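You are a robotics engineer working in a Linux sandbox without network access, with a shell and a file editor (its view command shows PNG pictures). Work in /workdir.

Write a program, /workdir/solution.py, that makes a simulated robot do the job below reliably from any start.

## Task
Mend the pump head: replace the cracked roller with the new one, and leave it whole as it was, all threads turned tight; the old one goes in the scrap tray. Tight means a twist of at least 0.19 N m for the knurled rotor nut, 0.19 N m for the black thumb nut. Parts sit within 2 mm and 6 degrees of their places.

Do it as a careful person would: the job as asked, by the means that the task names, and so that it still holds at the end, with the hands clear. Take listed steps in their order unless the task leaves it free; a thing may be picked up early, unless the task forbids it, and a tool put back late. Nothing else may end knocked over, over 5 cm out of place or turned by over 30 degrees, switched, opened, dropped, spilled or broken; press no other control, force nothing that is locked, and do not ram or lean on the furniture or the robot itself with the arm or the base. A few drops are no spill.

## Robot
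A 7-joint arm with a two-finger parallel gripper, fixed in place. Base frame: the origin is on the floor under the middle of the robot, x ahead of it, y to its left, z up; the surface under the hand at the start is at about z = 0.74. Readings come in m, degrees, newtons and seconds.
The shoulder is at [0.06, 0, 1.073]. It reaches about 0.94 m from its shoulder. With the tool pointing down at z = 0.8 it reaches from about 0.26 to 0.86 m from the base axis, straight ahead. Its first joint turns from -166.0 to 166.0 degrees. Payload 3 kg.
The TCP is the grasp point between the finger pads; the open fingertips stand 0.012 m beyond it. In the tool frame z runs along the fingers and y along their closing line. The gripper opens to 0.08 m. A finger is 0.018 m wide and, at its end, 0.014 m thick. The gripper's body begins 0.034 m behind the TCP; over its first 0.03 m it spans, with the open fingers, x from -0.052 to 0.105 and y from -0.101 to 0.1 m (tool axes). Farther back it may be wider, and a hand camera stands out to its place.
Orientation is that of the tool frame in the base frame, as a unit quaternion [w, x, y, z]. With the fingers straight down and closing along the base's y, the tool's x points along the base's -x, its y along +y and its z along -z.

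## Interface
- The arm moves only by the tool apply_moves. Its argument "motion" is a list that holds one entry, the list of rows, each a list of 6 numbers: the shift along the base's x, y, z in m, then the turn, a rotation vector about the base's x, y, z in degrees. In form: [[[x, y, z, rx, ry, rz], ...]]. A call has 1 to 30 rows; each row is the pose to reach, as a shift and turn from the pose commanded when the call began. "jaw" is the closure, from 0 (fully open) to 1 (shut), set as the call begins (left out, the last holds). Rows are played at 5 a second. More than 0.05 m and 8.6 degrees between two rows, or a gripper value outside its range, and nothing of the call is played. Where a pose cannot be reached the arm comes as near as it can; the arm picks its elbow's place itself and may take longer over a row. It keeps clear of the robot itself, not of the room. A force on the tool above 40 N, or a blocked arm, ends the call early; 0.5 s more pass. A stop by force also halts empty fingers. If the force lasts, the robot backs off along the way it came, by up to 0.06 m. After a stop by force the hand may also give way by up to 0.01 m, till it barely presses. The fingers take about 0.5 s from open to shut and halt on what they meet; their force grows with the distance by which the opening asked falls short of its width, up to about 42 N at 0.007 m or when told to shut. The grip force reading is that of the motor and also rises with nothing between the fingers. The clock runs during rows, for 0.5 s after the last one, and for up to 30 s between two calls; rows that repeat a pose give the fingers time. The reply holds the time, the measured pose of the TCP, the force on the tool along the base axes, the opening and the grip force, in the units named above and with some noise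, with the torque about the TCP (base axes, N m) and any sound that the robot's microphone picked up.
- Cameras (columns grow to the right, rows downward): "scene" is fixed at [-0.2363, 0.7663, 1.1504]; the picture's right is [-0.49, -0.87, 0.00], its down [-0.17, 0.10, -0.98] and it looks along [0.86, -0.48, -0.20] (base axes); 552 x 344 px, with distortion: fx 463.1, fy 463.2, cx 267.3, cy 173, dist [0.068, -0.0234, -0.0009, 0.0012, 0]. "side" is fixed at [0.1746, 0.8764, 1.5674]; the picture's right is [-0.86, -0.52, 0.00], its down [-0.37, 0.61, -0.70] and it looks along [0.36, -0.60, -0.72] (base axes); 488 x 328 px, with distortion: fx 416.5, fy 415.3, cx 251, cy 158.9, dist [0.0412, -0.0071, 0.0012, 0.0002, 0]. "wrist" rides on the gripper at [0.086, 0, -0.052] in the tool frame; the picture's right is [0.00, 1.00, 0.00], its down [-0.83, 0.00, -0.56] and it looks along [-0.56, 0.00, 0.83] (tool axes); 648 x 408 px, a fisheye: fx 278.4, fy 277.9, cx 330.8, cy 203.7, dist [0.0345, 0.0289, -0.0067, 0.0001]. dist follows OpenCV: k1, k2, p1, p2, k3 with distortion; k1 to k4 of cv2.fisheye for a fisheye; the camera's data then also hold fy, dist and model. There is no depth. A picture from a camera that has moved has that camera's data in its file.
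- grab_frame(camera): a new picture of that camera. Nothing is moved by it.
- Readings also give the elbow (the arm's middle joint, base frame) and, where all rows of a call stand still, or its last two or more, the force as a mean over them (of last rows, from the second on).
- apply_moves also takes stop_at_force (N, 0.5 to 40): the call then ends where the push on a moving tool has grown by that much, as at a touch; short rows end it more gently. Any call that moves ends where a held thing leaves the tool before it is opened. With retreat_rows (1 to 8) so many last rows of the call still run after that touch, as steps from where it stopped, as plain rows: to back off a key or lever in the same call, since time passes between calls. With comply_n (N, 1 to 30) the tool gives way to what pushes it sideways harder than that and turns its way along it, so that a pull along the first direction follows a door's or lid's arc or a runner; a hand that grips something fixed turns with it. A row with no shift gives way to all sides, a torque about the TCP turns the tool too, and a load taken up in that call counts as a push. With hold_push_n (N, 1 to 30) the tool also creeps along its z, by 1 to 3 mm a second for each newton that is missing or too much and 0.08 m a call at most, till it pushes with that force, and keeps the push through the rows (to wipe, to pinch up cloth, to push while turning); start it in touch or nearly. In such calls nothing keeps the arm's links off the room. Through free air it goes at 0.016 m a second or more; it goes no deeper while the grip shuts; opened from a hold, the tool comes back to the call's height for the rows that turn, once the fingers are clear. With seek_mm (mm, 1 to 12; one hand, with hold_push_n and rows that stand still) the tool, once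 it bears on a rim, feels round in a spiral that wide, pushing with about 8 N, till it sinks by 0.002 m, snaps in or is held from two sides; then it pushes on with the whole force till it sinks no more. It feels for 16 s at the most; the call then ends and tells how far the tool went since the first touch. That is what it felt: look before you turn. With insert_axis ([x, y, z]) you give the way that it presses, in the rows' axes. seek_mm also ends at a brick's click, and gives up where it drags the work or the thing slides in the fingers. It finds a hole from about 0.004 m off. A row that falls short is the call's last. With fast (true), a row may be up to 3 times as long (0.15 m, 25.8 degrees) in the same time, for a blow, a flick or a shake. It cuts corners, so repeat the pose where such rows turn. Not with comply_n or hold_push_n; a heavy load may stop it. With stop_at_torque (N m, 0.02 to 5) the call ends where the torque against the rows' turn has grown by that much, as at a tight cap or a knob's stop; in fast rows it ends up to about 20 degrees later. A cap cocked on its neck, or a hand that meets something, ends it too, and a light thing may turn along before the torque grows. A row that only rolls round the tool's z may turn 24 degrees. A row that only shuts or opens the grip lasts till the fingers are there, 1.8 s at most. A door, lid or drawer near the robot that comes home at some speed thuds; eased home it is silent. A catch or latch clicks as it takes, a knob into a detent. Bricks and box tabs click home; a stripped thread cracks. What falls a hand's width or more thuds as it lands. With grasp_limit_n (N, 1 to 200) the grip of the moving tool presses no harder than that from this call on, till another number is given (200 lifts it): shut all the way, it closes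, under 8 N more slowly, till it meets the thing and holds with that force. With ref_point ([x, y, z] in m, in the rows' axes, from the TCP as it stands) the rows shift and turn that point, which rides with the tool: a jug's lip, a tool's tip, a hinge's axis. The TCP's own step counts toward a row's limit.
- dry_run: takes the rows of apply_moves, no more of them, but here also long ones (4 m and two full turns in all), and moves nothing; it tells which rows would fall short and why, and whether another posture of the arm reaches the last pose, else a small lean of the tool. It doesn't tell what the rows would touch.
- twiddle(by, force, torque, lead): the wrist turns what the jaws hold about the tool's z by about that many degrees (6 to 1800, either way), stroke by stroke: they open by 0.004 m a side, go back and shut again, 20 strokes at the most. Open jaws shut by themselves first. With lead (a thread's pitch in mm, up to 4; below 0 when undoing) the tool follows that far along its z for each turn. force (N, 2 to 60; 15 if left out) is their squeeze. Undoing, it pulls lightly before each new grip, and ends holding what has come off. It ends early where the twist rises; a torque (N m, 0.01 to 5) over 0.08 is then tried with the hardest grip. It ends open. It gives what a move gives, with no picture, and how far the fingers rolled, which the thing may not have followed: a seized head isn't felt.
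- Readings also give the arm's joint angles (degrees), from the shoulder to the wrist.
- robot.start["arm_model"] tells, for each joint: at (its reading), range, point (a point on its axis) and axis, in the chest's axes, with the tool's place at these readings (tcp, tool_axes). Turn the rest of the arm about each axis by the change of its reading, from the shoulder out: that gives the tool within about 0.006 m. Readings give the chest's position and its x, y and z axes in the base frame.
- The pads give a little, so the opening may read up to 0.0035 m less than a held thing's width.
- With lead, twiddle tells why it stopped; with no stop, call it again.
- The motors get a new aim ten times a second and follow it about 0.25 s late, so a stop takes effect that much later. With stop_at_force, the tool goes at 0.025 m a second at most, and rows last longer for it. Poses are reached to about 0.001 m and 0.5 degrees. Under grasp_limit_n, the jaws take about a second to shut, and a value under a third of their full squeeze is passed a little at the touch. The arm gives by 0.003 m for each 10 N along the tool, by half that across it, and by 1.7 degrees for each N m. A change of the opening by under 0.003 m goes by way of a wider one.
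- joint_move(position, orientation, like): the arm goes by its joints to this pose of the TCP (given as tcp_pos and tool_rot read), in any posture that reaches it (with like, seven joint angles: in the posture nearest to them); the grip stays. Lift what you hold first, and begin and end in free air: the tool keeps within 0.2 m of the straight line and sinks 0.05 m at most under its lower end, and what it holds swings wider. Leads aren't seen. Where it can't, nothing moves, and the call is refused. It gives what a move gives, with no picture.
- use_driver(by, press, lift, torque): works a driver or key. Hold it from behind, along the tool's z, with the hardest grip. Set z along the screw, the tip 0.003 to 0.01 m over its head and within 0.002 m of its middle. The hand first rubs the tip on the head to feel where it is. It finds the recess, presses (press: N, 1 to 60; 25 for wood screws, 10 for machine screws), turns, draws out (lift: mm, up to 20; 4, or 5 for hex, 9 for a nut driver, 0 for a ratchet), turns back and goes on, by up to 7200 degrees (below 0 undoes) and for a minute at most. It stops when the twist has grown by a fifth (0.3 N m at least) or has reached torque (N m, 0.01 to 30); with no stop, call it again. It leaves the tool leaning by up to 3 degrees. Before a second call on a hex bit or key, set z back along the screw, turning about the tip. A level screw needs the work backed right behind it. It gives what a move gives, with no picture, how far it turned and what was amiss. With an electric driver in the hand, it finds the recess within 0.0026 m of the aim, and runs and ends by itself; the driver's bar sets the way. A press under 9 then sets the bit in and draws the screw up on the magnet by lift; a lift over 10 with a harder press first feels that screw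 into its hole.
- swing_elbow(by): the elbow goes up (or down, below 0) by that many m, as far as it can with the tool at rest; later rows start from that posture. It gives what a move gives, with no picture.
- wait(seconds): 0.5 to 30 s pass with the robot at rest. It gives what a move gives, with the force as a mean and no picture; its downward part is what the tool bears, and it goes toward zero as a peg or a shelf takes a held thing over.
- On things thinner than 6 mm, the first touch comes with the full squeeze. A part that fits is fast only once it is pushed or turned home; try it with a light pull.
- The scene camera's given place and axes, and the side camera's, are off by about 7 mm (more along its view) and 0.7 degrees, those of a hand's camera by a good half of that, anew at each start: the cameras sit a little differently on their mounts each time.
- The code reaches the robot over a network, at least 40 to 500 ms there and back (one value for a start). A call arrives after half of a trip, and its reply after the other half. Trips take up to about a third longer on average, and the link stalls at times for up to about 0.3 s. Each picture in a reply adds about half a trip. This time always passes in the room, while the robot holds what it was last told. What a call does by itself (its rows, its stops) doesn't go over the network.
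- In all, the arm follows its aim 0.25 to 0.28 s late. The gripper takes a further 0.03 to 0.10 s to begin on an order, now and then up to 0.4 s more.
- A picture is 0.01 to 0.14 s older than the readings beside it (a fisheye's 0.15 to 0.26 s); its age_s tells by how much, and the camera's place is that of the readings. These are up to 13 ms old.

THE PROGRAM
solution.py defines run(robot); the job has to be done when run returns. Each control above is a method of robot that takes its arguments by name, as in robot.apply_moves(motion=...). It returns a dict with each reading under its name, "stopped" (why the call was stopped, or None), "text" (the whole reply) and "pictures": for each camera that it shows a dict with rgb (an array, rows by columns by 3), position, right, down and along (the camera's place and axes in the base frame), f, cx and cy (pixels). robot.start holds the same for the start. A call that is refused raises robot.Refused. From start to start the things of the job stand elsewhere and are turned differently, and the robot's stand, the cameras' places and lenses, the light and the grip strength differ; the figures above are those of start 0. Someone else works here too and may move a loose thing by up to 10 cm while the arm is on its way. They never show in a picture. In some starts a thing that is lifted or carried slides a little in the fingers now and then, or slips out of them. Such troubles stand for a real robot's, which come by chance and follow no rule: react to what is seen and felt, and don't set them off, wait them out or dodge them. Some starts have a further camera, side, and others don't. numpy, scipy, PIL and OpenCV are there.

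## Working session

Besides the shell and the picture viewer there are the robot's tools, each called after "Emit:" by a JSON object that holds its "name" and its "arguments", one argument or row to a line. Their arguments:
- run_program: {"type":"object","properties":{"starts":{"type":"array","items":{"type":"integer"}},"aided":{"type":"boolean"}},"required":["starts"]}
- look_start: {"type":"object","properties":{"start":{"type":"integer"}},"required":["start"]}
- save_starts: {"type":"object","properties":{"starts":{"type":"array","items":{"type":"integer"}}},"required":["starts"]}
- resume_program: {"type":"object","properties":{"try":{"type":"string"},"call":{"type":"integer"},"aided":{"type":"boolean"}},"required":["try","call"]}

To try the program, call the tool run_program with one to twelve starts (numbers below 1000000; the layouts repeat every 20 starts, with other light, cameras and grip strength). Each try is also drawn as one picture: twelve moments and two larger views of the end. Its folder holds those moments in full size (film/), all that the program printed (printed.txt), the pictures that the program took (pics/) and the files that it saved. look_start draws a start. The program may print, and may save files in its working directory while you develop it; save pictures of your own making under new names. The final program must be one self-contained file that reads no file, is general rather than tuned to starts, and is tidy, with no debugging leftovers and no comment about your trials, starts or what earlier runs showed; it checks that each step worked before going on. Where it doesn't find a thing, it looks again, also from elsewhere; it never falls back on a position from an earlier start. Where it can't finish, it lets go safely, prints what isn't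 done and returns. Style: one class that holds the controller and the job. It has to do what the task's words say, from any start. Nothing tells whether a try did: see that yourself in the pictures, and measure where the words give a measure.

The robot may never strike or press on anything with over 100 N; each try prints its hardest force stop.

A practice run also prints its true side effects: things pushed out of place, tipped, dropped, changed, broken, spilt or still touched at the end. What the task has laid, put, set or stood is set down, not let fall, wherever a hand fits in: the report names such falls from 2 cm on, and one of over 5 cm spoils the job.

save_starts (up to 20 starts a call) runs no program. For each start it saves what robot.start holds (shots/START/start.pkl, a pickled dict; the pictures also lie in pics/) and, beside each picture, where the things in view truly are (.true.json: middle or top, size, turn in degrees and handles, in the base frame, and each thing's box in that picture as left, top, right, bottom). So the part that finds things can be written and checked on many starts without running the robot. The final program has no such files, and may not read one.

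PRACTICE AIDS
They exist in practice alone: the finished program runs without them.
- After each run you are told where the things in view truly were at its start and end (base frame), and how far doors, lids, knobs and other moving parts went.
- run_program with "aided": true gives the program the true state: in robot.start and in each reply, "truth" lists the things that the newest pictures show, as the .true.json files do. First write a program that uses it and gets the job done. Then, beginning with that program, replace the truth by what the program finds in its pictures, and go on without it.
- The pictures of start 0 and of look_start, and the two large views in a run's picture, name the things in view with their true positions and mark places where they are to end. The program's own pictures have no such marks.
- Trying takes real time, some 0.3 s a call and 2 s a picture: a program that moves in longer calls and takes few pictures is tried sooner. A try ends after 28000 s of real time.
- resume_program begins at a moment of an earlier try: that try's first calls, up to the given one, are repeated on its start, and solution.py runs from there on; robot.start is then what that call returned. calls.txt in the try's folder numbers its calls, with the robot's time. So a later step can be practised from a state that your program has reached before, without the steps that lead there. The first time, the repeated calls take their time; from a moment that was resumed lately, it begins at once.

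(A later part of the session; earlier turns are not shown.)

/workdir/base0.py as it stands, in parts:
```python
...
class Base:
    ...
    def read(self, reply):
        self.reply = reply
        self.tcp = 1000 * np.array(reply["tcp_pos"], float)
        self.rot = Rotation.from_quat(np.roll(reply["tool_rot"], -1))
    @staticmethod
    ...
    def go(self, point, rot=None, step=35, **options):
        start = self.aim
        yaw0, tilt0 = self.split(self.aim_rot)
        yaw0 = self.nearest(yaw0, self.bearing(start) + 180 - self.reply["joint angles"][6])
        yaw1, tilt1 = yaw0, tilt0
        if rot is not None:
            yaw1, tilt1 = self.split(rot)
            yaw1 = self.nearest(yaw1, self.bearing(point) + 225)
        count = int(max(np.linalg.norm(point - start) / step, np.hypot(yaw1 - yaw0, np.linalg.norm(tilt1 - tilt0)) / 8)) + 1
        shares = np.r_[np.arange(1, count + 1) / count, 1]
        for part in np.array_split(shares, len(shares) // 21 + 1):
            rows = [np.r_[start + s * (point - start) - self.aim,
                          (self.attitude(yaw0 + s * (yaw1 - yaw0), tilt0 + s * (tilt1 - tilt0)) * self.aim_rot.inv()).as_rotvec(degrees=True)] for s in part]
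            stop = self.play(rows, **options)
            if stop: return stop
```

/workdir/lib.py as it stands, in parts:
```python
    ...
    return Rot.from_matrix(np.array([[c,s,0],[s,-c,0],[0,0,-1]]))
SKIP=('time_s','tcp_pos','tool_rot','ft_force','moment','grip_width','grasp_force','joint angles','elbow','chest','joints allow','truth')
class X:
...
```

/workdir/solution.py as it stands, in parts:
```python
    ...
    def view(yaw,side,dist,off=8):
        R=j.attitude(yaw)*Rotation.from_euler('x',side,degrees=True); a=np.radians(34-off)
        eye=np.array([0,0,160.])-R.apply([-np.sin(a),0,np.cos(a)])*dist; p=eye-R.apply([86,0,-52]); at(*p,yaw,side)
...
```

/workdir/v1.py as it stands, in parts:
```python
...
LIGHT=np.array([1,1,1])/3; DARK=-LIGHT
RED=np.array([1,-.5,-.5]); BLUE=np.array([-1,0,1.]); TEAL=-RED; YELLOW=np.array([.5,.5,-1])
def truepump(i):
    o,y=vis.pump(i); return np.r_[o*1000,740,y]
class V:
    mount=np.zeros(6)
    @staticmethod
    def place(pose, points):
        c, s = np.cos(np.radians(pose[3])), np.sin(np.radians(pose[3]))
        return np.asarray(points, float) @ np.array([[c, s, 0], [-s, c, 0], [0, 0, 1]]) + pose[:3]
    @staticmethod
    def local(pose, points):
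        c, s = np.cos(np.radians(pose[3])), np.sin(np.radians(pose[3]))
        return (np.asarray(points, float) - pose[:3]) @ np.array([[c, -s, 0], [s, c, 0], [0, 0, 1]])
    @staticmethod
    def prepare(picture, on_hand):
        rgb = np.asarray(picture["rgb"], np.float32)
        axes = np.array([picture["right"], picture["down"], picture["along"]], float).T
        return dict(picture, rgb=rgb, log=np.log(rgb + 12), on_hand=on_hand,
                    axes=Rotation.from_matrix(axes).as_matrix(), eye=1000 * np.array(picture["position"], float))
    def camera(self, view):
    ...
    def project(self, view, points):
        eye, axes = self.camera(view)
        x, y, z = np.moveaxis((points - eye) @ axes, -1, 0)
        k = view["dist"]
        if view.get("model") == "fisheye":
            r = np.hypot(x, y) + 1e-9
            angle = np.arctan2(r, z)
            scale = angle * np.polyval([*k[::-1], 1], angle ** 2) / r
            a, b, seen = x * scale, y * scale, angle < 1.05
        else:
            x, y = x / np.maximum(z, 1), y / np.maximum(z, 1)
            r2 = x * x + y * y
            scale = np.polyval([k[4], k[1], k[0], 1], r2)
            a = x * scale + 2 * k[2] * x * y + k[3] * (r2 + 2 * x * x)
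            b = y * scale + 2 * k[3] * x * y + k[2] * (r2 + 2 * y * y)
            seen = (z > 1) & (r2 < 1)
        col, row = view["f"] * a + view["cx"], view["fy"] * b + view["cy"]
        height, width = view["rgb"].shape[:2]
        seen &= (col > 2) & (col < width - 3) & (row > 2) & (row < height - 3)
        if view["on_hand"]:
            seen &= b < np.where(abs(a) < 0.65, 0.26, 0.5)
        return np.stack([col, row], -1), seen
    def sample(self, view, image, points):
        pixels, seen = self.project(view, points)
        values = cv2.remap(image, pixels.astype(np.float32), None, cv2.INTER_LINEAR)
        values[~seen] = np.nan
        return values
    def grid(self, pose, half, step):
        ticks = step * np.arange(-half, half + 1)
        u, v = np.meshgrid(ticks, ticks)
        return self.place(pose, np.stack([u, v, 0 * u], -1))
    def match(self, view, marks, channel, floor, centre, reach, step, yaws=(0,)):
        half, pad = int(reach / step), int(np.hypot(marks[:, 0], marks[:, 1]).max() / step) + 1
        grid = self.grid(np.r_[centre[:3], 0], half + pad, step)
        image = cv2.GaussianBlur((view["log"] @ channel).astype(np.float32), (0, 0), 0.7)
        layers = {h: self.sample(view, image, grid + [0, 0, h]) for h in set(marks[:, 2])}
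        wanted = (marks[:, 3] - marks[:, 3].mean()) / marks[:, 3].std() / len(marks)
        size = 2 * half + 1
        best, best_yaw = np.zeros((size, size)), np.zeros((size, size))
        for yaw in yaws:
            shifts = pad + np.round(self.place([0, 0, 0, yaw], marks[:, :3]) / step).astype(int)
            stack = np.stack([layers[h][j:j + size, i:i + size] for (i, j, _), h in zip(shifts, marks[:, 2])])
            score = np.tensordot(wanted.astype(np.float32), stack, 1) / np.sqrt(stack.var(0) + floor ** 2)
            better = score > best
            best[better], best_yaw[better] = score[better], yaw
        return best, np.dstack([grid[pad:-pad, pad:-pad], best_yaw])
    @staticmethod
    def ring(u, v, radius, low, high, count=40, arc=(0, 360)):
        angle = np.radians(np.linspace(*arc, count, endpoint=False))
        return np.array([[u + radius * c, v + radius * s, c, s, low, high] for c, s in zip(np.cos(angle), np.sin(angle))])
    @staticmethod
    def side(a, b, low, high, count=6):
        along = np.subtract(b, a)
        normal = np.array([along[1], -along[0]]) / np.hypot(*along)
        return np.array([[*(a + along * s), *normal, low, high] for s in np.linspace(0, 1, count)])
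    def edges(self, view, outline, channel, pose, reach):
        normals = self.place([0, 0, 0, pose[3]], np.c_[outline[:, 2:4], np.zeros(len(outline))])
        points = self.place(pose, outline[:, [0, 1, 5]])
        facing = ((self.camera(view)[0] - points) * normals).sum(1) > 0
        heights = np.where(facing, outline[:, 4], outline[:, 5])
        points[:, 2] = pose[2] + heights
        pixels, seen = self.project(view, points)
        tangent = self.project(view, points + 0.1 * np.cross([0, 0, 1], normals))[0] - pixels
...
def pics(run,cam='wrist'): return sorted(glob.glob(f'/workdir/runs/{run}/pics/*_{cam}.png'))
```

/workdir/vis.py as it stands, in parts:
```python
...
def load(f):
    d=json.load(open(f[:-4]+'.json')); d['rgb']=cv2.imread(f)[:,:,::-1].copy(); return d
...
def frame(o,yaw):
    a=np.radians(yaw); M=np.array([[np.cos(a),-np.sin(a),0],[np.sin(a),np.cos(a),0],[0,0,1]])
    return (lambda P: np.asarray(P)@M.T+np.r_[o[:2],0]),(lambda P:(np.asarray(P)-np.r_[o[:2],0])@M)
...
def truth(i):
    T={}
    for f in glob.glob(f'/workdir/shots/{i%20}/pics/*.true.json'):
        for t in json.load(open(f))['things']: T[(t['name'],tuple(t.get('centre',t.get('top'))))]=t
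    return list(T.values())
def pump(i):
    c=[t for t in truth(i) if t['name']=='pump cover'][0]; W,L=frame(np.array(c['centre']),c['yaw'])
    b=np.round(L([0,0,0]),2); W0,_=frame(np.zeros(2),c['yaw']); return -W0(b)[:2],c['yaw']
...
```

View /workdir/tmp/a.png

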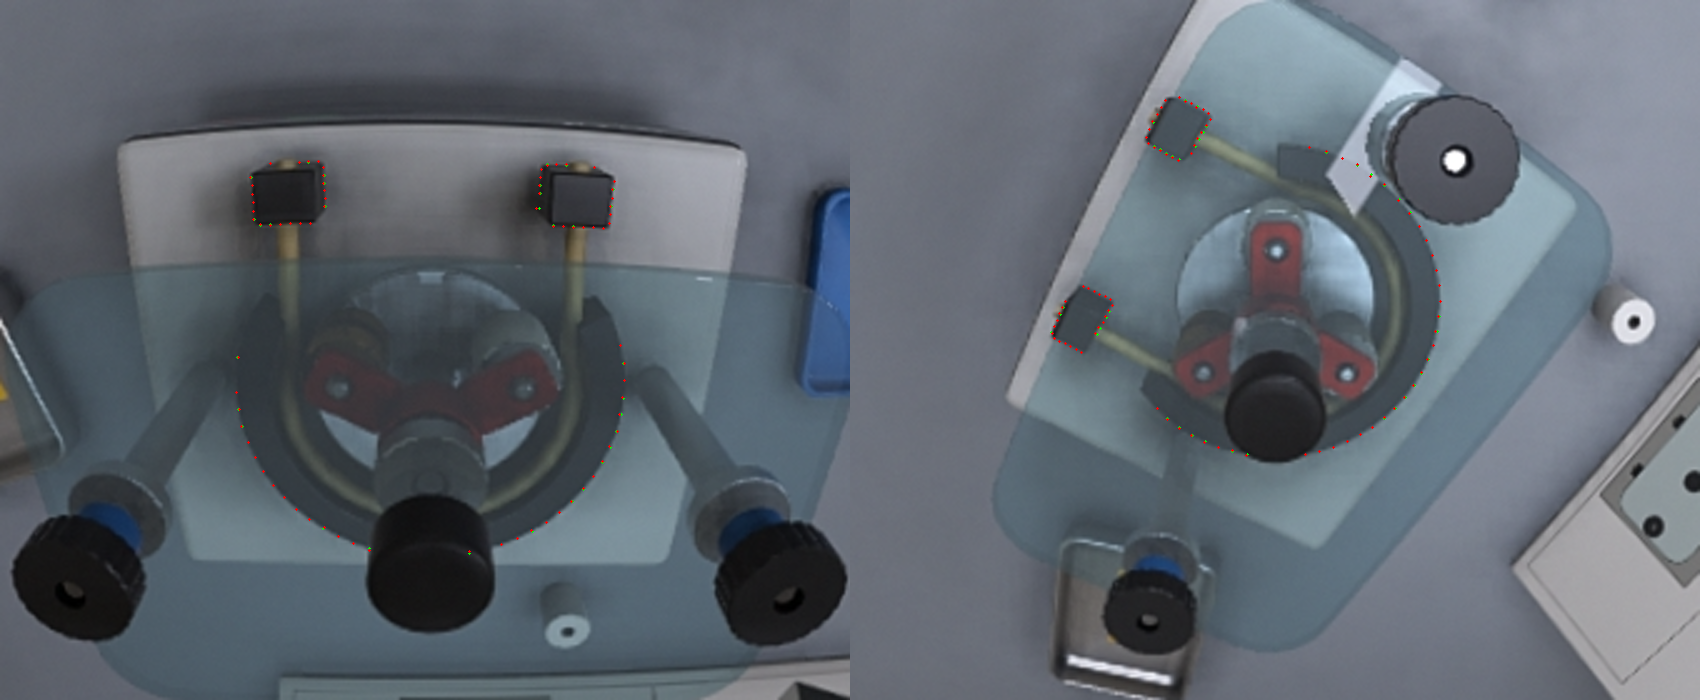

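```bash
cd /workdir; cat > t.py <<'EOF'
from v1 import *
v=V(); m=np.load('tmp/m3.npy'); v.mount=np.r_[m[:3]*1000,np.degrees(m[3:])]; T=truepump(3)
def L(r,n): return v.prepare(vis.load(f'runs/{r}_start3/pics/{n:03d}_wrist.png'),True)
def tcp(p): 
    return p['eye']-p['axes']@np.array([0,-42.2,-91.2])
def show(p,c,h,half,step,ruler=10):
    pose=np.r_[c[:2],740+h,T[3]]; g=v.grid(pose,half,step); px,_=v.project(p,g); im=cv2.remap(p['rgb'],px.astype(np.float32),None,cv2.INTER_CUBIC)[::-1,:,::-1]
    im=np.clip(im*1.5,0,255).astype(np.uint8).copy(); ov=im.copy()
    for k in range(-12,13):
        x=int(round(half+k*ruler/step)); col=(0,255,255) if k%5==0 else (0,200,0); cv2.line(ov,(x,0),(x,999),col); cv2.line(ov,(0,x),(999,x),col)
    return cv2.addWeighted(im,.8,ov,.2,0)
ims=[]
for r,n,h,step in[('007',263,5,.2),('007',263,17,.2),('007',312,5,.4),('006',344,13,.1),('006',295,26,.1),('007',407,13,.1)]:
    p=L(r,n); c=tcp(p); print(n,v.local(T,c)); ims.append(show(p,c,h,250,step,5 if step<.3 else 10))
cv2.imwrite('tmp/a.png',np.vstack([np.hstack(ims[:3]),np.hstack(ims[3:])]))
EOF
python3 t.py
```

```text
263 [ 149.64 -250.13   45.51]
263 [ 149.64 -250.13   45.51]
312 [-199.44 -251.35   79.53]
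344 [ -51.15 -220.64   38.23]
295 [ 138.52 -124.19   53.75]
407 [  80.39 -220.52   38.75]
```

View /workdir/tmp/a.png

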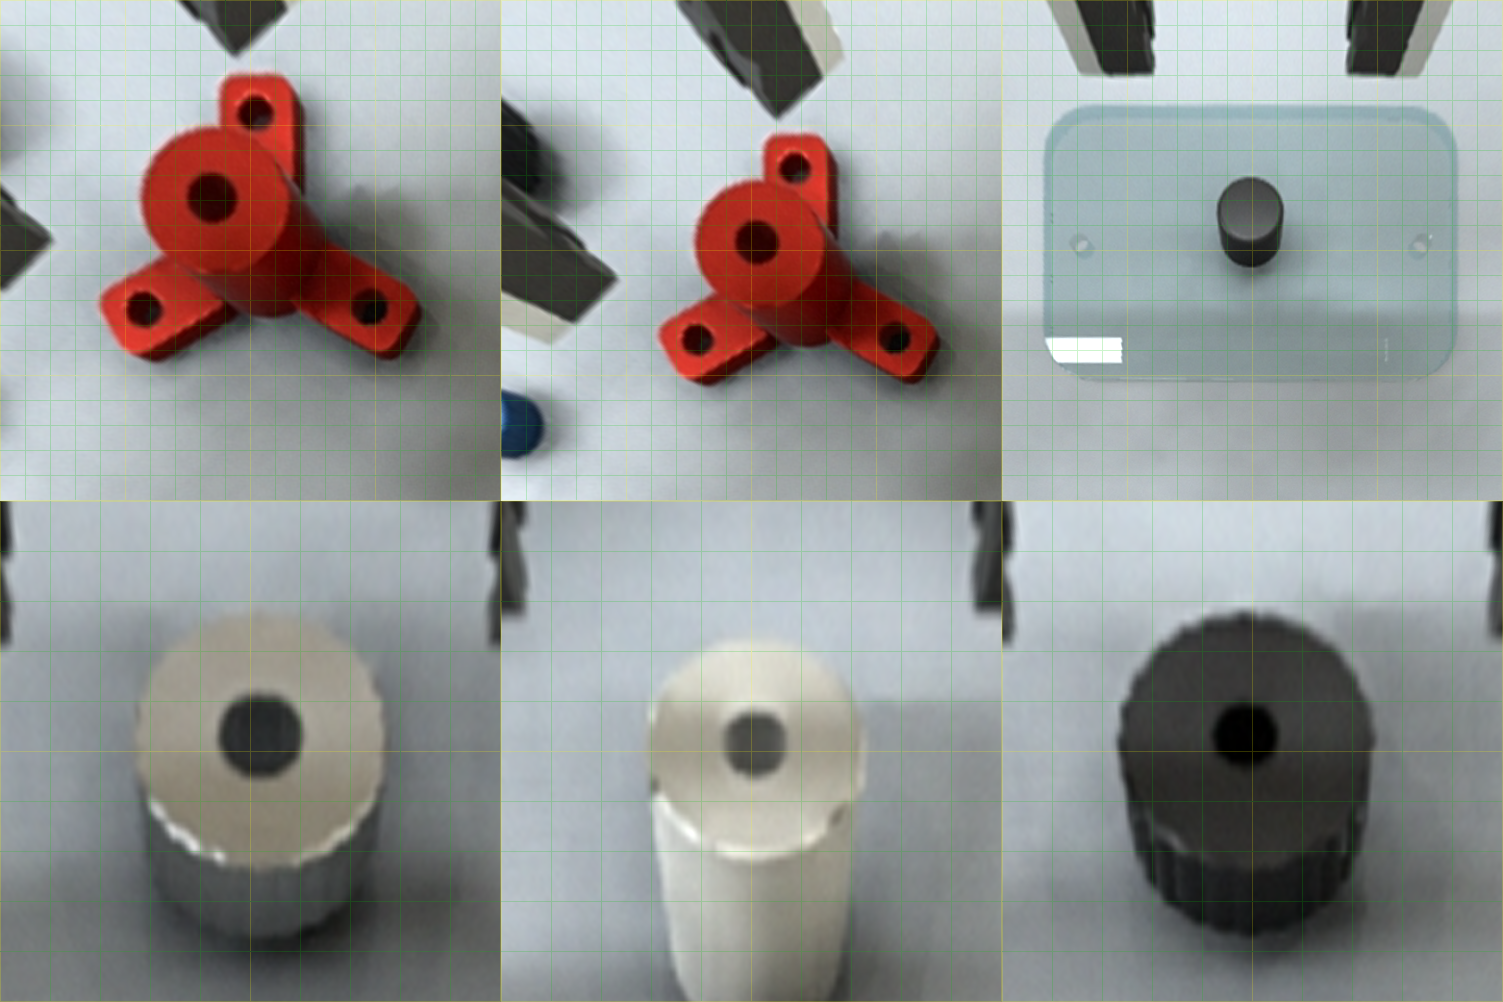

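```bash
cd /workdir; python3 - <<'EOF'
s=open('v1.py').read()
s=s.replace("seen &= b < np.where(abs(a) < 0.65, 0.26, 0.5)","""off = abs(a) - view.get("gap",36) / 200
            seen &= (b < 0.55) & ((b < 0.26) | (off < -0.04) | (off > b - 0.08))""")
a=s.index("    def match("); b=s.index("    @staticmethod\n    def ring")
s=s[:a]+'''    def match(self, view, marks, channel, floor, centre, reach, step, yaws=(0,)):
        half, pad = int(reach / step), int(np.hypot(marks[:, 0], marks[:, 1]).max() / step) + 1
        grid = self.grid(np.r_[centre[:3], 0], half + pad, step)
        image = cv2.GaussianBlur((view["log"] @ channel).astype(np.float32), (0, 0), 0.7)
        layers = {h: self.sample(view, image, grid + [0, 0, h]) for h in set(marks[:, 2])}
        wanted = ((marks[:, 3] - marks[:, 3].mean()) / marks[:, 3].std() / len(marks)).astype(np.float32)
        size = 2 * half + 1
        best, best_yaw = np.zeros((size, size)), np.zeros((size, size))
        for yaw in yaws:
            shifts = pad + np.round(self.place([0, 0, 0, yaw], marks[:, :3]) / step).astype(int)
            stack = np.stack([layers[h][j:j + size, i:i + size] for (i, j, _), h in zip(shifts, marks[:, 2])])
            seen = np.isfinite(stack)
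            stack[~seen] = 0
            count = seen.sum(0, dtype=np.float32) + 1e-6
            stack = (stack - stack.sum(0) / count) * seen
            score = np.tensordot(wanted, stack, 1) / np.sqrt((stack ** 2).sum(0) / count + floor ** 2)
            better = score > best
            best[better], best_yaw[better] = score[better], yaw
        return best, np.dstack([grid[pad:-pad, pad:-pad], best_yaw])
    def bare(self, view, pose, half=200, step=2):
        grid = self.grid(pose, half, step)
        image = cv2.GaussianBlur(view["log"], (0, 0), 0.8)
        flat = self.sample(view, image, grid)
        flat = np.dstack([flat @ LIGHT, flat @ RED, flat @ BLUE])
        slope = np.hypot(*(ndimage.gaussian_filter(flat, (.8, .8, 0), order=o, truncate=2.5) for o in ((1, 0, 0), (0, 1, 0))))
        self.dbg=slope,flat
        patches, _ = ndimage.label(ndimage.binary_opening(slope.max(2) < 0.02, iterations=2))
        return patches == np.bincount(patches.ravel())[1:].argmax() + 1, grid
    def disc(self,*bands):
        return np.array([(x,y,h,val) for r,n,h,val in bands for x,y in self.ring(0,0,r,0,0,n)[:,:2]])
'''+s[b:]
open('v1.py','w').write(s)
EOF
cat > t.py <<'EOF'
from v1 import *
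import pickle
v=V(); MM=pickle.load(open('tmp/mounts.pkl','rb')); ims=[]
for i in [2,4,5,6,8,9,11,14,16,17,18,19]:
    T=truepump(i); v.mount=MM[i].copy(); F=pics(f'009_start{i}')[1:]
    for k in (5,3):
        p=v.prepare(vis.load(F[k]),True); c=np.r_[v.place(T,[0,-170 if k==3 else 50,0]),T[3]]
        free,g=v.bare(p,c,130); im=np.nan_to_num(v.sample(p,p['rgb'],g))[:,:,::-1].astype(np.uint8).copy(); im[~free,2]=200; ims.append(im[::-1])
cv2.imwrite('tmp/a.png',np.vstack([np.hstack(ims[r:r+6]) for r in range(0,24,6)]))
EOF
python3 t.py
```

```text
(no output)
```

View /workdir/tmp/a.png

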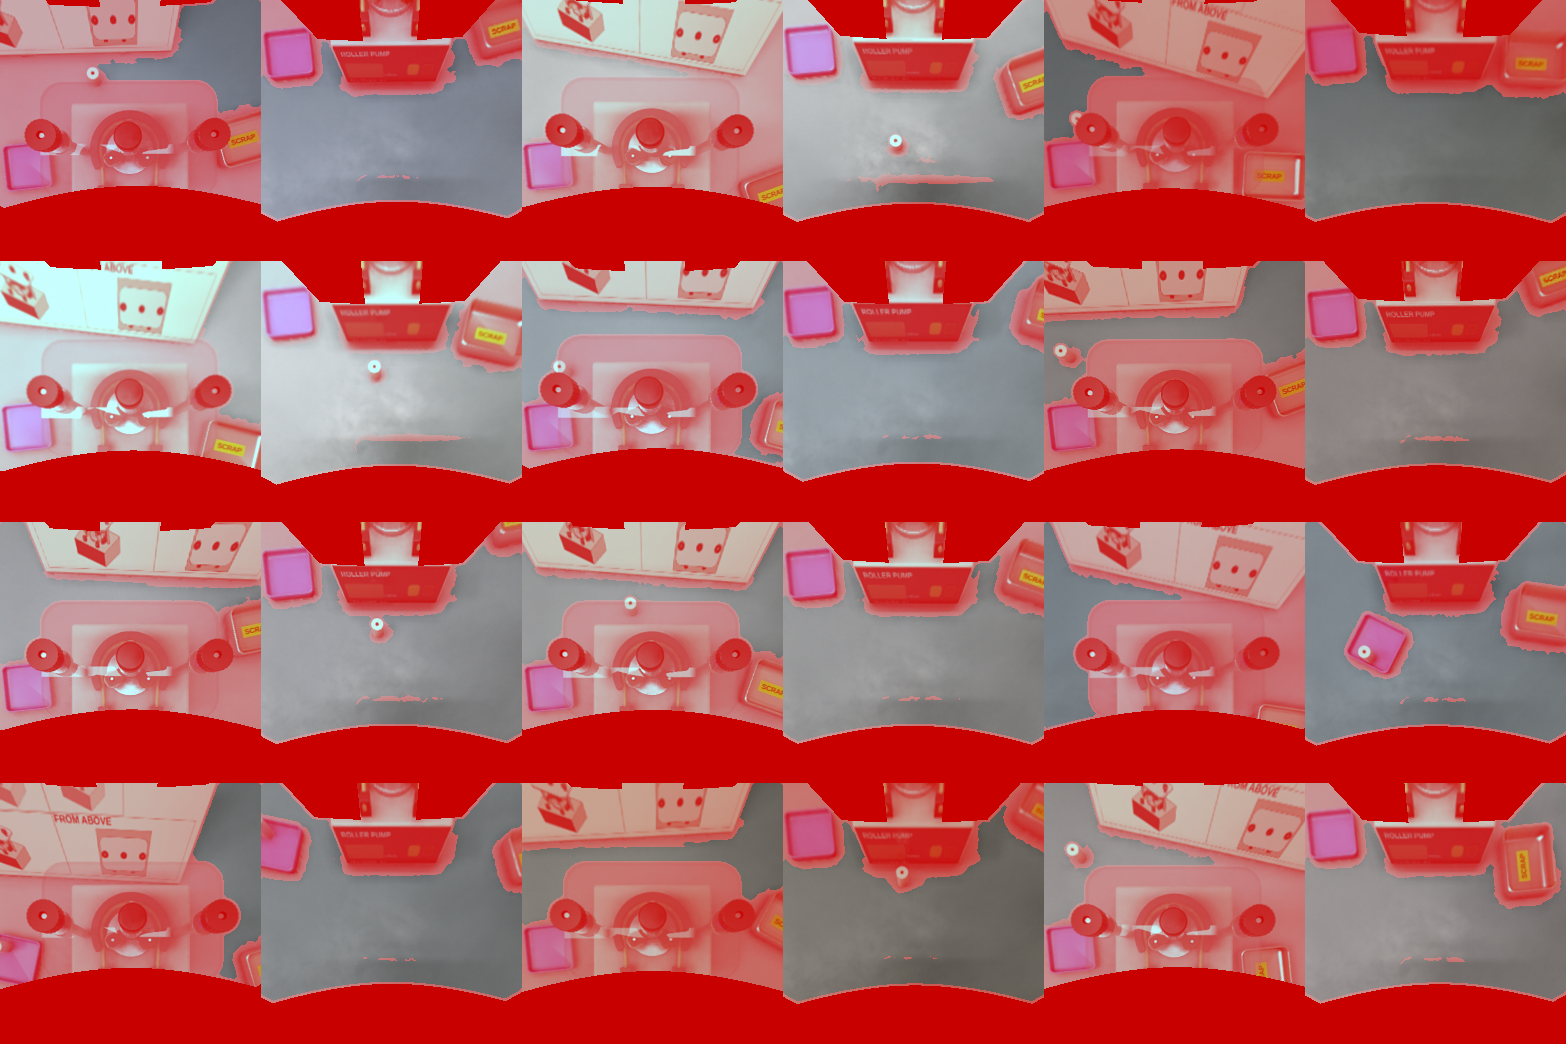

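```bash
cd /workdir; cat > t.py <<'EOF'
from v1 import *
import pickle
v=V(); MM=pickle.load(open('tmp/mounts.pkl','rb')); ims=[]
LF={2:(700,643,-44),4:(887,-210,-100),5:(735,625,-61),6:(751,611,-52),8:(869,640,-47),9:(698,726,-43),11:(167,897,-2),14:(746,597,-49),16:(822,552,-58),17:(814,-62,-93),18:(112,894,3),19:(971,-100,-103)}
leaf=np.array([(u,h*.47,h,1) for u in np.linspace(-200,200,11) for h in(6,22)]+[(u,-w,0,0) for u in np.linspace(-200,200,11) for w in(7,16)]+[(s*u,h*.47,h,val) for s in(-1,1) for h in(22,50,80,110) for u,val in((202,1),(220,0))],float)
roller=v.disc((0,1,26,-.5),(1.5,4,26,-.5),(6,8,26,1),(8.5,10,26,1),(14,14,26,0))
tray=np.array([(u,w,4,1) for u in(-21,-7,7,21) for w in(-7,7)]+[(u,w,4,0) for u in(-30,-10,10,30) for w in(-17,17)]+[(u,w,4,0) for u in(-34,34) for w in(-6,6)],float)
def peaks(sc,ps,n=2,d=30):
    o=[];sc=sc.copy()
    for _ in range(n):
        k=np.unravel_index(sc.argmax(),sc.shape); o.append((sc[k],ps[k])); sc[np.hypot(*(ps[...,:2]-ps[k][:2]).transpose(2,0,1))<d]=0
    return o
for i in LF:
    T=truepump(i); v.mount=MM[i].copy(); F=pics(f'009_start{i}')[1:]; tr=vis.truth(i); t0=time.time()
    R=[np.array(t['centre'])*1000 for t in tr if t['name']=='roller' and t['centre'][2]<.77][0]; S=[t for t in tr if t['name']=='scrap'][0]
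    P=[v.prepare(vis.load(F[k]),True) for k in range(5)]; L=np.r_[LF[i][:2],740,LF[i][2]]
    s=f'{i:2d} leaf'
    for k in(0,1):
        sc,ps=v.match(P[k],leaf,LIGHT,.05,v.place(T,[0,200,0]),250,4,T[3]+np.arange(-30,31,2.5)); (a,p),(b,q)=peaks(sc,ps,2,60); s+=f' {a:.2f}/{b:.2f} {v.local(L,p[:3])[:2].round()} {p[3]-L[3]:.0f}'
    s+=' | roller'
    for k in(0,1,2,4):
        sc,ps=v.match(P[k],roller,LIGHT+YELLOW,.05,v.place(T,[0,-50,0]),420,1.5); d=np.hypot(*(ps[...,:2]-R[:2]).transpose(2,0,1)); s+=f' {sc[d<5].max():.2f}/{sc[(d>15)&(v.local(T,ps[...,:3])[...,1]<200)].max():.2f}'
    s+=' | tray'
    for k in(0,4):
        sc,ps=v.match(P[k],tray,YELLOW,.15,v.place(T,[0,0,0]),400,3,range(0,180,10)); (a,p),(b,q)=peaks(sc,ps,2,60); s+=f' {a:.2f}/{b:.2f} {(p[:2]-np.array(S["top"][:2])*1000).round()} {(p[3]-S["yaw"]+90)%180-90:.0f}'
    print(s,round(time.time()-t0))
EOF
python3 t.py
```

```text
 2 leaf 0.71/0.55 [ -5. -97.] 2 0.79/0.57 [ -5. -97.] 2 | roller 0.94/0.72 0.96/0.68 0.24/0.71 0.96/0.63 | tray 0.95/0.58 [-0. -2.] 0 0.91/0.43 [-0. -2.] 0 1
 4 leaf 0.68/0.51 [  6. -91.] 2 0.72/0.58 [  2. -92.] 2 | roller 0.00/0.65 0.00/0.55 0.90/0.62 0.00/0.68 | tray 0.94/0.56 [-3.  0.] 0 0.95/0.44 [0. 0.] 0 1
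 5 leaf 0.88/0.63 [  1. -93.] 1 0.87/0.65 [ -2. -91.] 1 | roller 0.88/0.67 0.87/0.60 0.68/0.61 0.21/0.73 | tray 0.96/0.58 [-1.  0.] -2 0.96/0.42 [2. 0.] -2 1
 6 leaf 0.71/0.56 [  1. -95.] 2 0.69/0.55 [  1. -95.] 2 | roller 0.85/0.65 0.92/0.59 0.80/0.53 0.88/0.75 | tray 0.94/0.59 [-1.  3.] -1 0.91/0.43 [-1. -0.] -1 1
 8 leaf 0.76/0.57 [ -6. -95.] -0 0.83/0.56 [ -6. -95.] -0 | roller 0.96/0.65 0.93/0.65 0.39/0.69 0.93/0.69 | tray 0.95/0.58 [-2.  0.] 0 0.94/0.42 [ 1. -3.] 0 1
 9 leaf 0.64/0.52 [ -4. -96.] 0 0.72/0.57 [-10. -95.] 0 | roller 0.97/0.66 0.96/0.65 0.00/0.70 0.91/0.73 | tray 0.94/0.59 [-1.  0.] 6 0.92/0.45 [-1. -3.] 6 1
11 leaf 0.73/0.54 [ -8. -93.] -0 0.80/0.57 [ -8. -93.] -0 | roller 0.92/0.64 0.94/0.57 0.95/0.51 0.96/0.69 | tray 0.95/0.55 [-3. -2.] -2 0.95/0.46 [-3. -2.] -2 1
14 leaf 0.74/0.54 [ -1. -94.] 2 0.79/0.54 [  2. -97.] 2 | roller 0.89/0.68 0.93/0.64 0.54/0.66 0.90/0.76 | tray 0.95/0.58 [-4.  2.] -6 0.91/0.45 [-1. -1.] -6 1
16 leaf 0.77/0.60 [ -6. -92.] 0 0.83/0.58 [ -6. -92.] 0 | roller 0.00/0.67 0.00/0.64 0.87/0.71 0.80/0.67 | tray 0.97/0.58 [0. 2.] 4 0.96/0.54 [0. 2.] 4 1
17 leaf 0.61/0.50 [  0. -82.] 6 0.54/0.52 [ 48. -76.] 10 | roller 0.78/0.67 0.79/0.55 0.76/0.56 0.55/0.68 | tray 0.95/0.54 [1. 0.] -6 0.95/0.45 [1. 0.] -6 1
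18 leaf 0.76/0.62 [ -7. -90.] -0 0.81/0.56 [ -3. -94.] -0 | roller 0.92/0.65 0.91/0.55 0.83/0.44 0.94/0.75 | tray 0.94/0.53 [0. 1.] -1 0.94/0.45 [-3.  1.] -1 1
19 leaf 0.74/0.54 [ -8. -91.] 0 0.79/0.54 [ -3. -94.] 0 | roller 0.93/0.70 0.90/0.57 0.00/0.65 0.80/0.72 | tray 0.95/0.55 [ 0. -1.] -6 0.94/0.43 [ 0. -1.] -6 1
```

```bash
cd /workdir; grep -n -B2 -A9 "torque grew" runs/007_start3/printed.txt | cut -c1-150 | head -60; grep -n "push\|TOUCH" runs/007_start3/printed.txt | cut -c1-130 | head -30
```

```text
107-turns 4.6818950200730685
108-turns 5.458260341044452
109:roll  t=856 p=[ 69.3  -0.1 914.7] y=-98.7 F=[ 0.5 -0.1  0.8] Mz=-0.05 w=24.3 r 12: the torque grew by the amount asked; the commanded pose is now 
110-turns 6.034656449113748
111-say   t=859 p=[ 69.2  -0.1 914.7] y=-100.4 F=[-0.2  0.   0. ] Mz=0.11 w=24.3  
112-say   t=861 p=[ 69.2  -0.1 914.7] y=-102.4 F=[-0.   0.1  0.4] Mz=0.03 w=24.3  
113-say   t=862 p=[ 69.2  -0.2 914.7] y=-104.4 F=[ 0.2 -0.1  0.1] Mz=0.06 w=24.3  
114-say   t=864 p=[ 69.2  -0.2 914.7] y=-106.3 F=[ 0.1 -0.2  0.1] Mz=0.13 w=24.3  
115-say   t=866 p=[ 69.2  -0.2 914.7] y=-108.4 F=[-0.1 -0.3  0.1] Mz=0.14 w=24.3  
116-say   t=867 p=[ 69.2  -0.2 914.7] y=-110.3 F=[-0.1  0.2 -0.1] Mz=0.15 w=24.3  
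117-say   t=869 p=[ 69.2  -0.2 914.6] y=-112.3 F=[ 0.3 -0.1  0. ] Mz=0.14 w=24.3  
118-say   t=870 p=[ 69.2  -0.2 914.6] y=-114.1 F=[0.7 0.1 0.3] Mz=0.19 w=24.3  
5:rel   t=467 p=[ 151.3 -248.8  759.3] y=-44.7 F=[-0.7 -0.6  1.4] Mz=-0.01 w=24.7 r 6: TOUCH 
11:rel   t=498 p=[  0.    0.6 890.6] y=-45.0 F=[ 0.8  0.4 -0.3] Mz=0.04 w=24.8 r 4: TOUCH 
16:rel   t=525 p=[  0.3  -0.4 863.9] y=-43.2 F=[0.1 0.5 0.2] Mz=-0.04 w=24.8 r 11: TOUCH 
20:rel   t=534 p=[ -0.4  -0.4 869.8] y=-39.9 F=[ 0.1 -0.9  0.8] Mz=0.04 w=24.8 r 10: TOUCH 
25:rel   t=549 p=[  0.9  -0.1 879.7] y=-45.2 F=[-2.5 -1.9  1.9] Mz=-0.01 w=24.8 r 6: TOUCH 
30:rel   t=561 p=[  0.3   1.7 890.7] y=-44.9 F=[0.2 0.1 0.8] Mz=0.03 w=24.8 r 3: TOUCH 
35:rel   t=576 p=[  0.5  -0.2 863.8] y=-44.8 F=[-0.3 -1.1  0.7] Mz=-0.01 w=24.8 r 11: TOUCH 
42:rel   t=606 p=[  0.1   0.5 930.7] y=-90.2 F=[-0.3  0.3 -0.9] Mz=0.02 w=22.8 r 4: TOUCH 
47:rel   t=619 p=[ -0.2  -0.2 907.8] y=-89.4 F=[ 0.7 -0.   0. ] Mz=-0.01 w=22.8 r 9: TOUCH 
51:rel   t=628 p=[  0.1  -1.  907.5] y=-88.6 F=[ 0.5 -1.5  0.5] Mz=-0.07 w=22.8 r 9: TOUCH 
55:rel   t=635 p=[  1.9   0.1 931.6] y=-90.5 F=[-0.4 -0.6  0.2] Mz=-0.02 w=22.8 r 4: TOUCH 
60:rel   t=648 p=[ -0.5   1.5 929.2] y=-90.3 F=[ 0.7 -1.  -1.9] Mz=-0.03 w=23.2 r 4: TOUCH 
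65:rel   t=663 p=[ -0.2   1.5 930.8] y=-90.1 F=[0.6 0.6 1.1] Mz=0.02 w=22.8 r 4: TOUCH 
73:rel   t=699 p=[ 68.8   0.6 910.9] y=-89.8 F=[0.4 4.  0.8] Mz=-0.03 w=15.7 r 7: TOUCH 
81:rel   t=722 p=[ 71.6  -0.4 922.5] y=-89.8 F=[ 0.6 -0.2  0.7] Mz=-0.01 w=14.4 r 4: TOUCH 
86:rel   t=735 p=[ 69.4   2.  922.1] y=-90.3 F=[ 0.6 -0.1 -0.1] Mz=0.0 w=14.4 r 4: TOUCH 
96:go    t=780 p=[ 69.   -0.3 920.3] y=120.0 F=[-0.1  0.1 -0.6] Mz=-0.04 w=24.5 r 7: TOUCH 
98:push  t=784 p=[ 68.9  -0.2 920.3] y=120.0 F=[ 1.8 -3.4  3.4] Mz=-0.06 w=24.5  
```

```bash
cd /workdir; cat > pump.py <<'EOF'
"""Replace the cracked roller of the pump head.

Lengths are in mm and angles in degrees. A pose is (x, y, z, yaw) of the middle
of a thing's foot. The pump's frame has its origin under the rotor, u along the
line of the two posts and v toward the back.
"""
from types import SimpleNamespace

import cv2
import numpy as np
from scipy import ndimage
from scipy.optimize import least_squares
from scipy.spatial.transform import Rotation


class PumpHeadRepair:
    # Colour channels, as weights on red, green and blue.
    LIGHT = np.array([1, 1, 1]) / 3
    DARK = -LIGHT
    RED = np.array([1, -0.5, -0.5])
    TEAL = -RED
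    BLUE = np.array([-1.0, 0, 1])
    YELLOW = np.array([0.5, 0.5, -1])

    UP = np.array([0, 0, 1.0])
    TABLE = 740            # nominal height, refined from the pictures
    CARRY = 215            # TCP height over the table that clears the pump
    HIGH = 330             # TCP height for wide views
    STRETCH = 770          # comfortable distance from the shoulder to the wrist
    FINGERTIP = 12.3       # beyond the TCP
    ROLL_RANGE = (-200, 100)
    TIGHT = 0.30           # N m, with a margin over the 0.19 asked
    POST, STUD_TOP, SHAFT_TOP, PIN_TOP, PIN_CIRCLE = 69, 172.5, 132.7, 111.5, 26
    WIDE_VIEWS = ((0, -240), (-200, -20), (0, -20), (180, -20), (220, -220), (-280, -220))

    def __init__(self, robot):
        self.robot = robot
        self.held = None
        self.read(robot.start)
        self.aim, self.aim_rot = self.tcp, self.rot
        self.shoulder = 1000 * np.add(robot.start["chest position"], robot.start["arm_model"]["point"][0])
        self.mount = np.zeros(6)
        self.pump = None
        self.tray = None
        self.leaflets = []
        self.describe_pump()
        self.describe_parts()

    # ---------------------------------------------------------------- shapes

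    @staticmethod
    def place(pose, points):
        """Points of a thing's frame in the base frame."""
        c, s = np.cos(np.radians(pose[3])), np.sin(np.radians(pose[3]))
        return np.asarray(points, float) @ np.array([[c, s, 0], [-s, c, 0], [0, 0, 1]]) + pose[:3]

    @classmethod
    def local(cls, pose, points):
        """Points of the base frame in a thing's frame."""
        return cls.place([0, 0, 0, -pose[3]], np.asarray(points, float) - pose[:3])

    @staticmethod
    def nearest(angle, to, period=360):
        return to + (angle - to + period / 2) % period - period / 2

    @staticmethod
    def ring(u, v, radius, low, high, count=40, arc=(0, 360)):
        """Outline of an upright cylinder: rows of point, outward normal, bottom and top."""
        angles = np.radians(np.linspace(*arc, count, endpoint=False))
        return np.array([[u + radius * c, v + radius * s, c, s, low, high]
                         for c, s in zip(np.cos(angles), np.sin(angles))])

    @staticmethod
    def box(u, v, half_u, half_v, low, high, corner, count=6):
        """Outline of the straight sides of an upright box, without its corners."""
        rows = []
        for sign in (-1, 1):
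            for t in np.linspace(-1, 1, count):
                rows.append([u + sign * half_u, v + t * (half_v - corner), sign, 0, low, high])
                rows.append([u + t * (half_u - corner), v + sign * half_v, 0, sign, low, high])
        return np.array(rows)

    @classmethod
    def disc(cls, *bands):
        """Marks (point and expected shade) on circles given as radius, count, height, shade."""
        return np.array([(u, v, height, shade) for radius, count, height, shade in bands
                         for u, v in cls.ring(0, 0, radius, 0, 0, count)[:, :2]])

    def describe_pump(self):
        """The look and the solid shape of the pump, the scrap tray's label and the leaflet."""
        both = (-1, 1)
        clamps = np.vstack([self.box(37 * s, -57, 8, 7, 74, 90, 1.5) for s in both])
        race = self.ring(0, 0, 55, 76, 90, 48, (-20, 205))
        heads = [self.ring(self.POST * s, 0, 12.8, 166, 174) for s in both] + [self.ring(0, 0, 11.7, 156.3, 169.5)]
        self.body_outline = [(np.vstack([clamps, race]), self.DARK)]
        self.heads_outline = [(np.vstack(heads), self.DARK)]

        marks = [(37 * s, -57, 84, 0) for s in both] * 2
        marks += [(u, v, 90, 0) for u, v in self.ring(0, 0, 50, 0, 0, 6, (-15, 237))[:, :2]]
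        marks += [(78 * s, v, 74, 1) for s in both for v in (-64, -36, 62)]
        marks += [(u, -64, 74, 1) for u in (-62, -15, 0, 15, 62)] + [(50 * s, 64, 74, 1) for s in both]
        marks += [(u, -74, 50, 0) for u in (-60, -20, 20, 60)]
        marks += [(112 * s, v, 0, 0.55) for s in both for v in (-60, 0)] + [(u, -115, 0, 0.55) for u in (-60, 0, 60)]
        self.body_marks = np.array(marks, float)
        self.pump_marks = np.array(marks + [(u, 0, 167, 0) for u in (-self.POST, 0, self.POST)] * 3, float)

        solids = [self.box(0, 0, 89, 74, 0, 74, 0, 24), clamps, race, self.ring(0, 0, 4, 0, self.SHAFT_TOP, 8)]
        solids += [self.ring(self.POST * s, 0, radius, 0, top, 16)
                   for s in both for radius, top in ((12, 148), (3, self.STUD_TOP))]
        self.pump_solid = np.vstack(solids)[:, [0, 1, 5]]

        label = [(u, 7 * s, 4, 1) for u in (-21, -7, 7, 21) for s in both]
        label += [(u, 17 * s, 4, 0) for u in (-30, -10, 10, 30) for s in both]
        self.label_marks = np.array(label + [(34 * r, 6 * s, 4, 0) for r in both for s in both], float)
        self.tray_solid = self.box(0, 0, 57, 42, 0, 22, 0, 14)[:, [0, 1, 5]]

        sheet = [(u, 0.47 * h, h, 1) for u in range(-200, 201, 40) for h in (6, 22)]
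        sheet += [(u, v, 0, 0) for u in range(-200, 201, 40) for v in (-7, -16)]
        sheet += [(u * s, 0.47 * h, h, u < 210) for s in both for h in (22, 50, 80, 110) for u in (202, 220)]
        self.leaflet_marks = np.array(sheet, float)
        self.leaflet_solid = np.array([(u, 0.47 * h, h) for u in range(-210, 211, 14) for h in range(0, 271, 10)])

    def describe_parts(self):
        """Each part: its measures, its seat in the pump's frame and how it shows in a picture."""
        def part(name, seat, spot, **shape):
            usual = dict(period=None, thread=False, floor=0.15, room=(42, 30), wrist_floor=0)
            return SimpleNamespace(name=name, seat=np.array([*seat, 0.0]), spot=spot, pose=None, lying=False,
                                   **{**usual, **shape})

        def bore(radius, height):
            return self.ring(0, 0, radius, height, height, 24), self.DARK

        def turned(rows, yaw):
            pose = [0, 0, 0, yaw]
            return np.c_[self.place(pose, rows[:, :3])[:, :2], self.place(pose, rows[:, 2:5])[:, :2], rows[:, 4:]]

        thumb_nut = dict(
            width=25.6, top=13, grip=14, entry=self.STUD_TOP, thread=True, channel=self.DARK,
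            marks=self.disc((5, 8, 13, 1), (10, 12, 13, 1), (19, 16, 9, 0)),
            outline=[(self.ring(0, 0, 12.8, 5, 13), self.DARK)])
        spacer = dict(
            width=16, top=8, grip=13.5, entry=self.STUD_TOP, channel=self.BLUE,
            marks=self.disc((5.8, 12, 8, 1), (14, 16, 4, 0)),
            outline=[(self.ring(0, 0, 8, 0, 8), self.BLUE)])
        roller = dict(
            width=22, top=26, grip=28, entry=self.PIN_TOP, channel=self.LIGHT + self.YELLOW, floor=0.05,
            marks=self.disc((0, 1, 26, -0.5), (1.5, 4, 26, -0.5), (6, 8, 26, 1), (8.5, 10, 26, 1), (14, 14, 26, 0)),
            outline=[(self.ring(0, 0, 10.9, 0, 26), None), bore(3.2, 26)])

        self.thumb_nuts = [part("thumb nut", (self.POST * s, 0, 161), (35 * s, -245), **thumb_nut) for s in (-1, 1)]
        self.spacers = [part("spacer", (self.POST * s, 0, 153), (140 + 35 * s, -245), **spacer) for s in (-1, 1)]
        self.new_roller = part("new roller", (0, 0, 78), (110, -175), **roller)
        self.old_roller = part("cracked roller", (0, 0, 78), (110, -175), **dict(
            roller, channel=self.YELLOW, floor=0.15, outline=[(self.ring(0, 0, 10.9, 0, 26), self.YELLOW)]))
        self.rotor_nut = part(
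            "rotor nut", (0, 0, 121), (-45, -175), width=25.6, top=13, grip=16.5, entry=self.SHAFT_TOP, thread=True,
            wrist_floor=142.5, channel=self.LIGHT + 2 * self.YELLOW, floor=0.05,
            marks=self.disc((0, 1, 13, -0.5), (2.2, 6, 13, -0.5), (7, 10, 13, 1), (10, 12, 13, 1), (16, 14, 13, 0)),
            outline=[(self.ring(0, 0, 12.7, 5, 13), None), bore(4.2, 13)])

        arm = self.box(25, 0, 9, 7, 0, 5, 3)
        arm = arm[arm[:, 2] >= 0]
        self.plate = part(
            "rotor plate", (0, 0, 104), (40, -175), width=26, top=17, grip=20, entry=self.SHAFT_TOP, period=120,
            room=(50, 48), channel=self.RED,
            marks=self.disc((9, 6, 17, 1), (19, 3, 5, 1), (31, 3, 5, 1), (31, 3, 5, 1), (42, 12, 3, 0)),
            outline=[(np.vstack([turned(arm, yaw) for yaw in (0, 120, 240)]), self.RED),
                     (self.ring(0, 0, 4.4, 17, 17, 24), self.TEAL)])

        inside, outside = self.box(0, 0, 76, 48, 0, 3, 14, 5), self.box(0, 0, 91, 63, 0, 3, 28, 5)
        self.cover = part(
            "cover", (0, 0, 148), (-185, -215), width=23.4, top=22, grip=19.5, entry=self.STUD_TOP, period=180,
            room=(100, 70), channel=self.TEAL, floor=0.02,
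            marks=np.array([(u, v, 3, shade) for rows, shade in ((inside, 1), (outside, 0)) for u, v in rows[:, :2]]),
            outline=[(self.box(0, 0, 83, 55, 0, 5, 22, 12), 2 * self.TEAL + self.DARK / 2),
                     (self.ring(0, 0, 11.7, 8.3, 21.5, 60), self.DARK)])
        self.parts = [*self.thumb_nuts, *self.spacers, self.cover, self.rotor_nut, self.plate,
                      self.old_roller, self.new_roller]

    # ---------------------------------------------------------------- seeing

    def prepare(self, name, picture):
        rgb = np.asarray(picture["rgb"], np.float32)
        axes = np.array([picture["right"], picture["down"], picture["along"]], float).T
        return dict(picture, rgb=rgb, log=np.log(rgb + 12), on_hand=name == "wrist", gap=self.gap,
                    axes=Rotation.from_matrix(axes).as_matrix(), eye=1000 * np.array(picture["position"], float))

    def look(self):
        """A picture of the hand camera, once the arm has come to rest."""
        self.read(self.robot.wait(seconds=0.6))
        return self.prepare("wrist", self.robot.grab_frame(camera="wrist")["pictures"]["wrist"])

    def camera(self, view):
        if not view["on_hand"]:
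            return view["eye"], view["axes"]
        return (view["eye"] + view["axes"] @ self.mount[:3],
                view["axes"] @ Rotation.from_rotvec(self.mount[3:], degrees=True).as_matrix())

    def project(self, view, points):
        """Pixels of points, and whether each is in the picture and clear of the hand."""
        eye, axes = self.camera(view)
        x, y, z = np.moveaxis((points - eye) @ axes, -1, 0)
        k = view.get("dist", [0] * 5)
        if view.get("model") == "fisheye":
            radius = np.hypot(x, y) + 1e-9
            angle = np.arctan2(radius, z)
            scale = angle * np.polyval([*k[::-1], 1], angle ** 2) / radius
            a, b, seen = x * scale, y * scale, angle < 1.05
        else:
            x, y = x / np.maximum(z, 1), y / np.maximum(z, 1)
            square = x * x + y * y
            scale = np.polyval([k[4], k[1], k[0], 1], square)
            a = x * scale + 2 * k[2] * x * y + k[3] * (square + 2 * x * x)
            b = y * scale + 2 * k[3] * x * y + k[2] * (square + 2 * y * y)
            seen = (z > 1) & (square < 1)
        column, row = view["f"] * a + view["cx"], view.get("fy", view["f"]) * b + view["cy"]
        height, width = view["rgb"].shape[:2]
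        seen &= (column > 2) & (column < width - 3) & (row > 2) & (row < height - 3)
        if view["on_hand"]:
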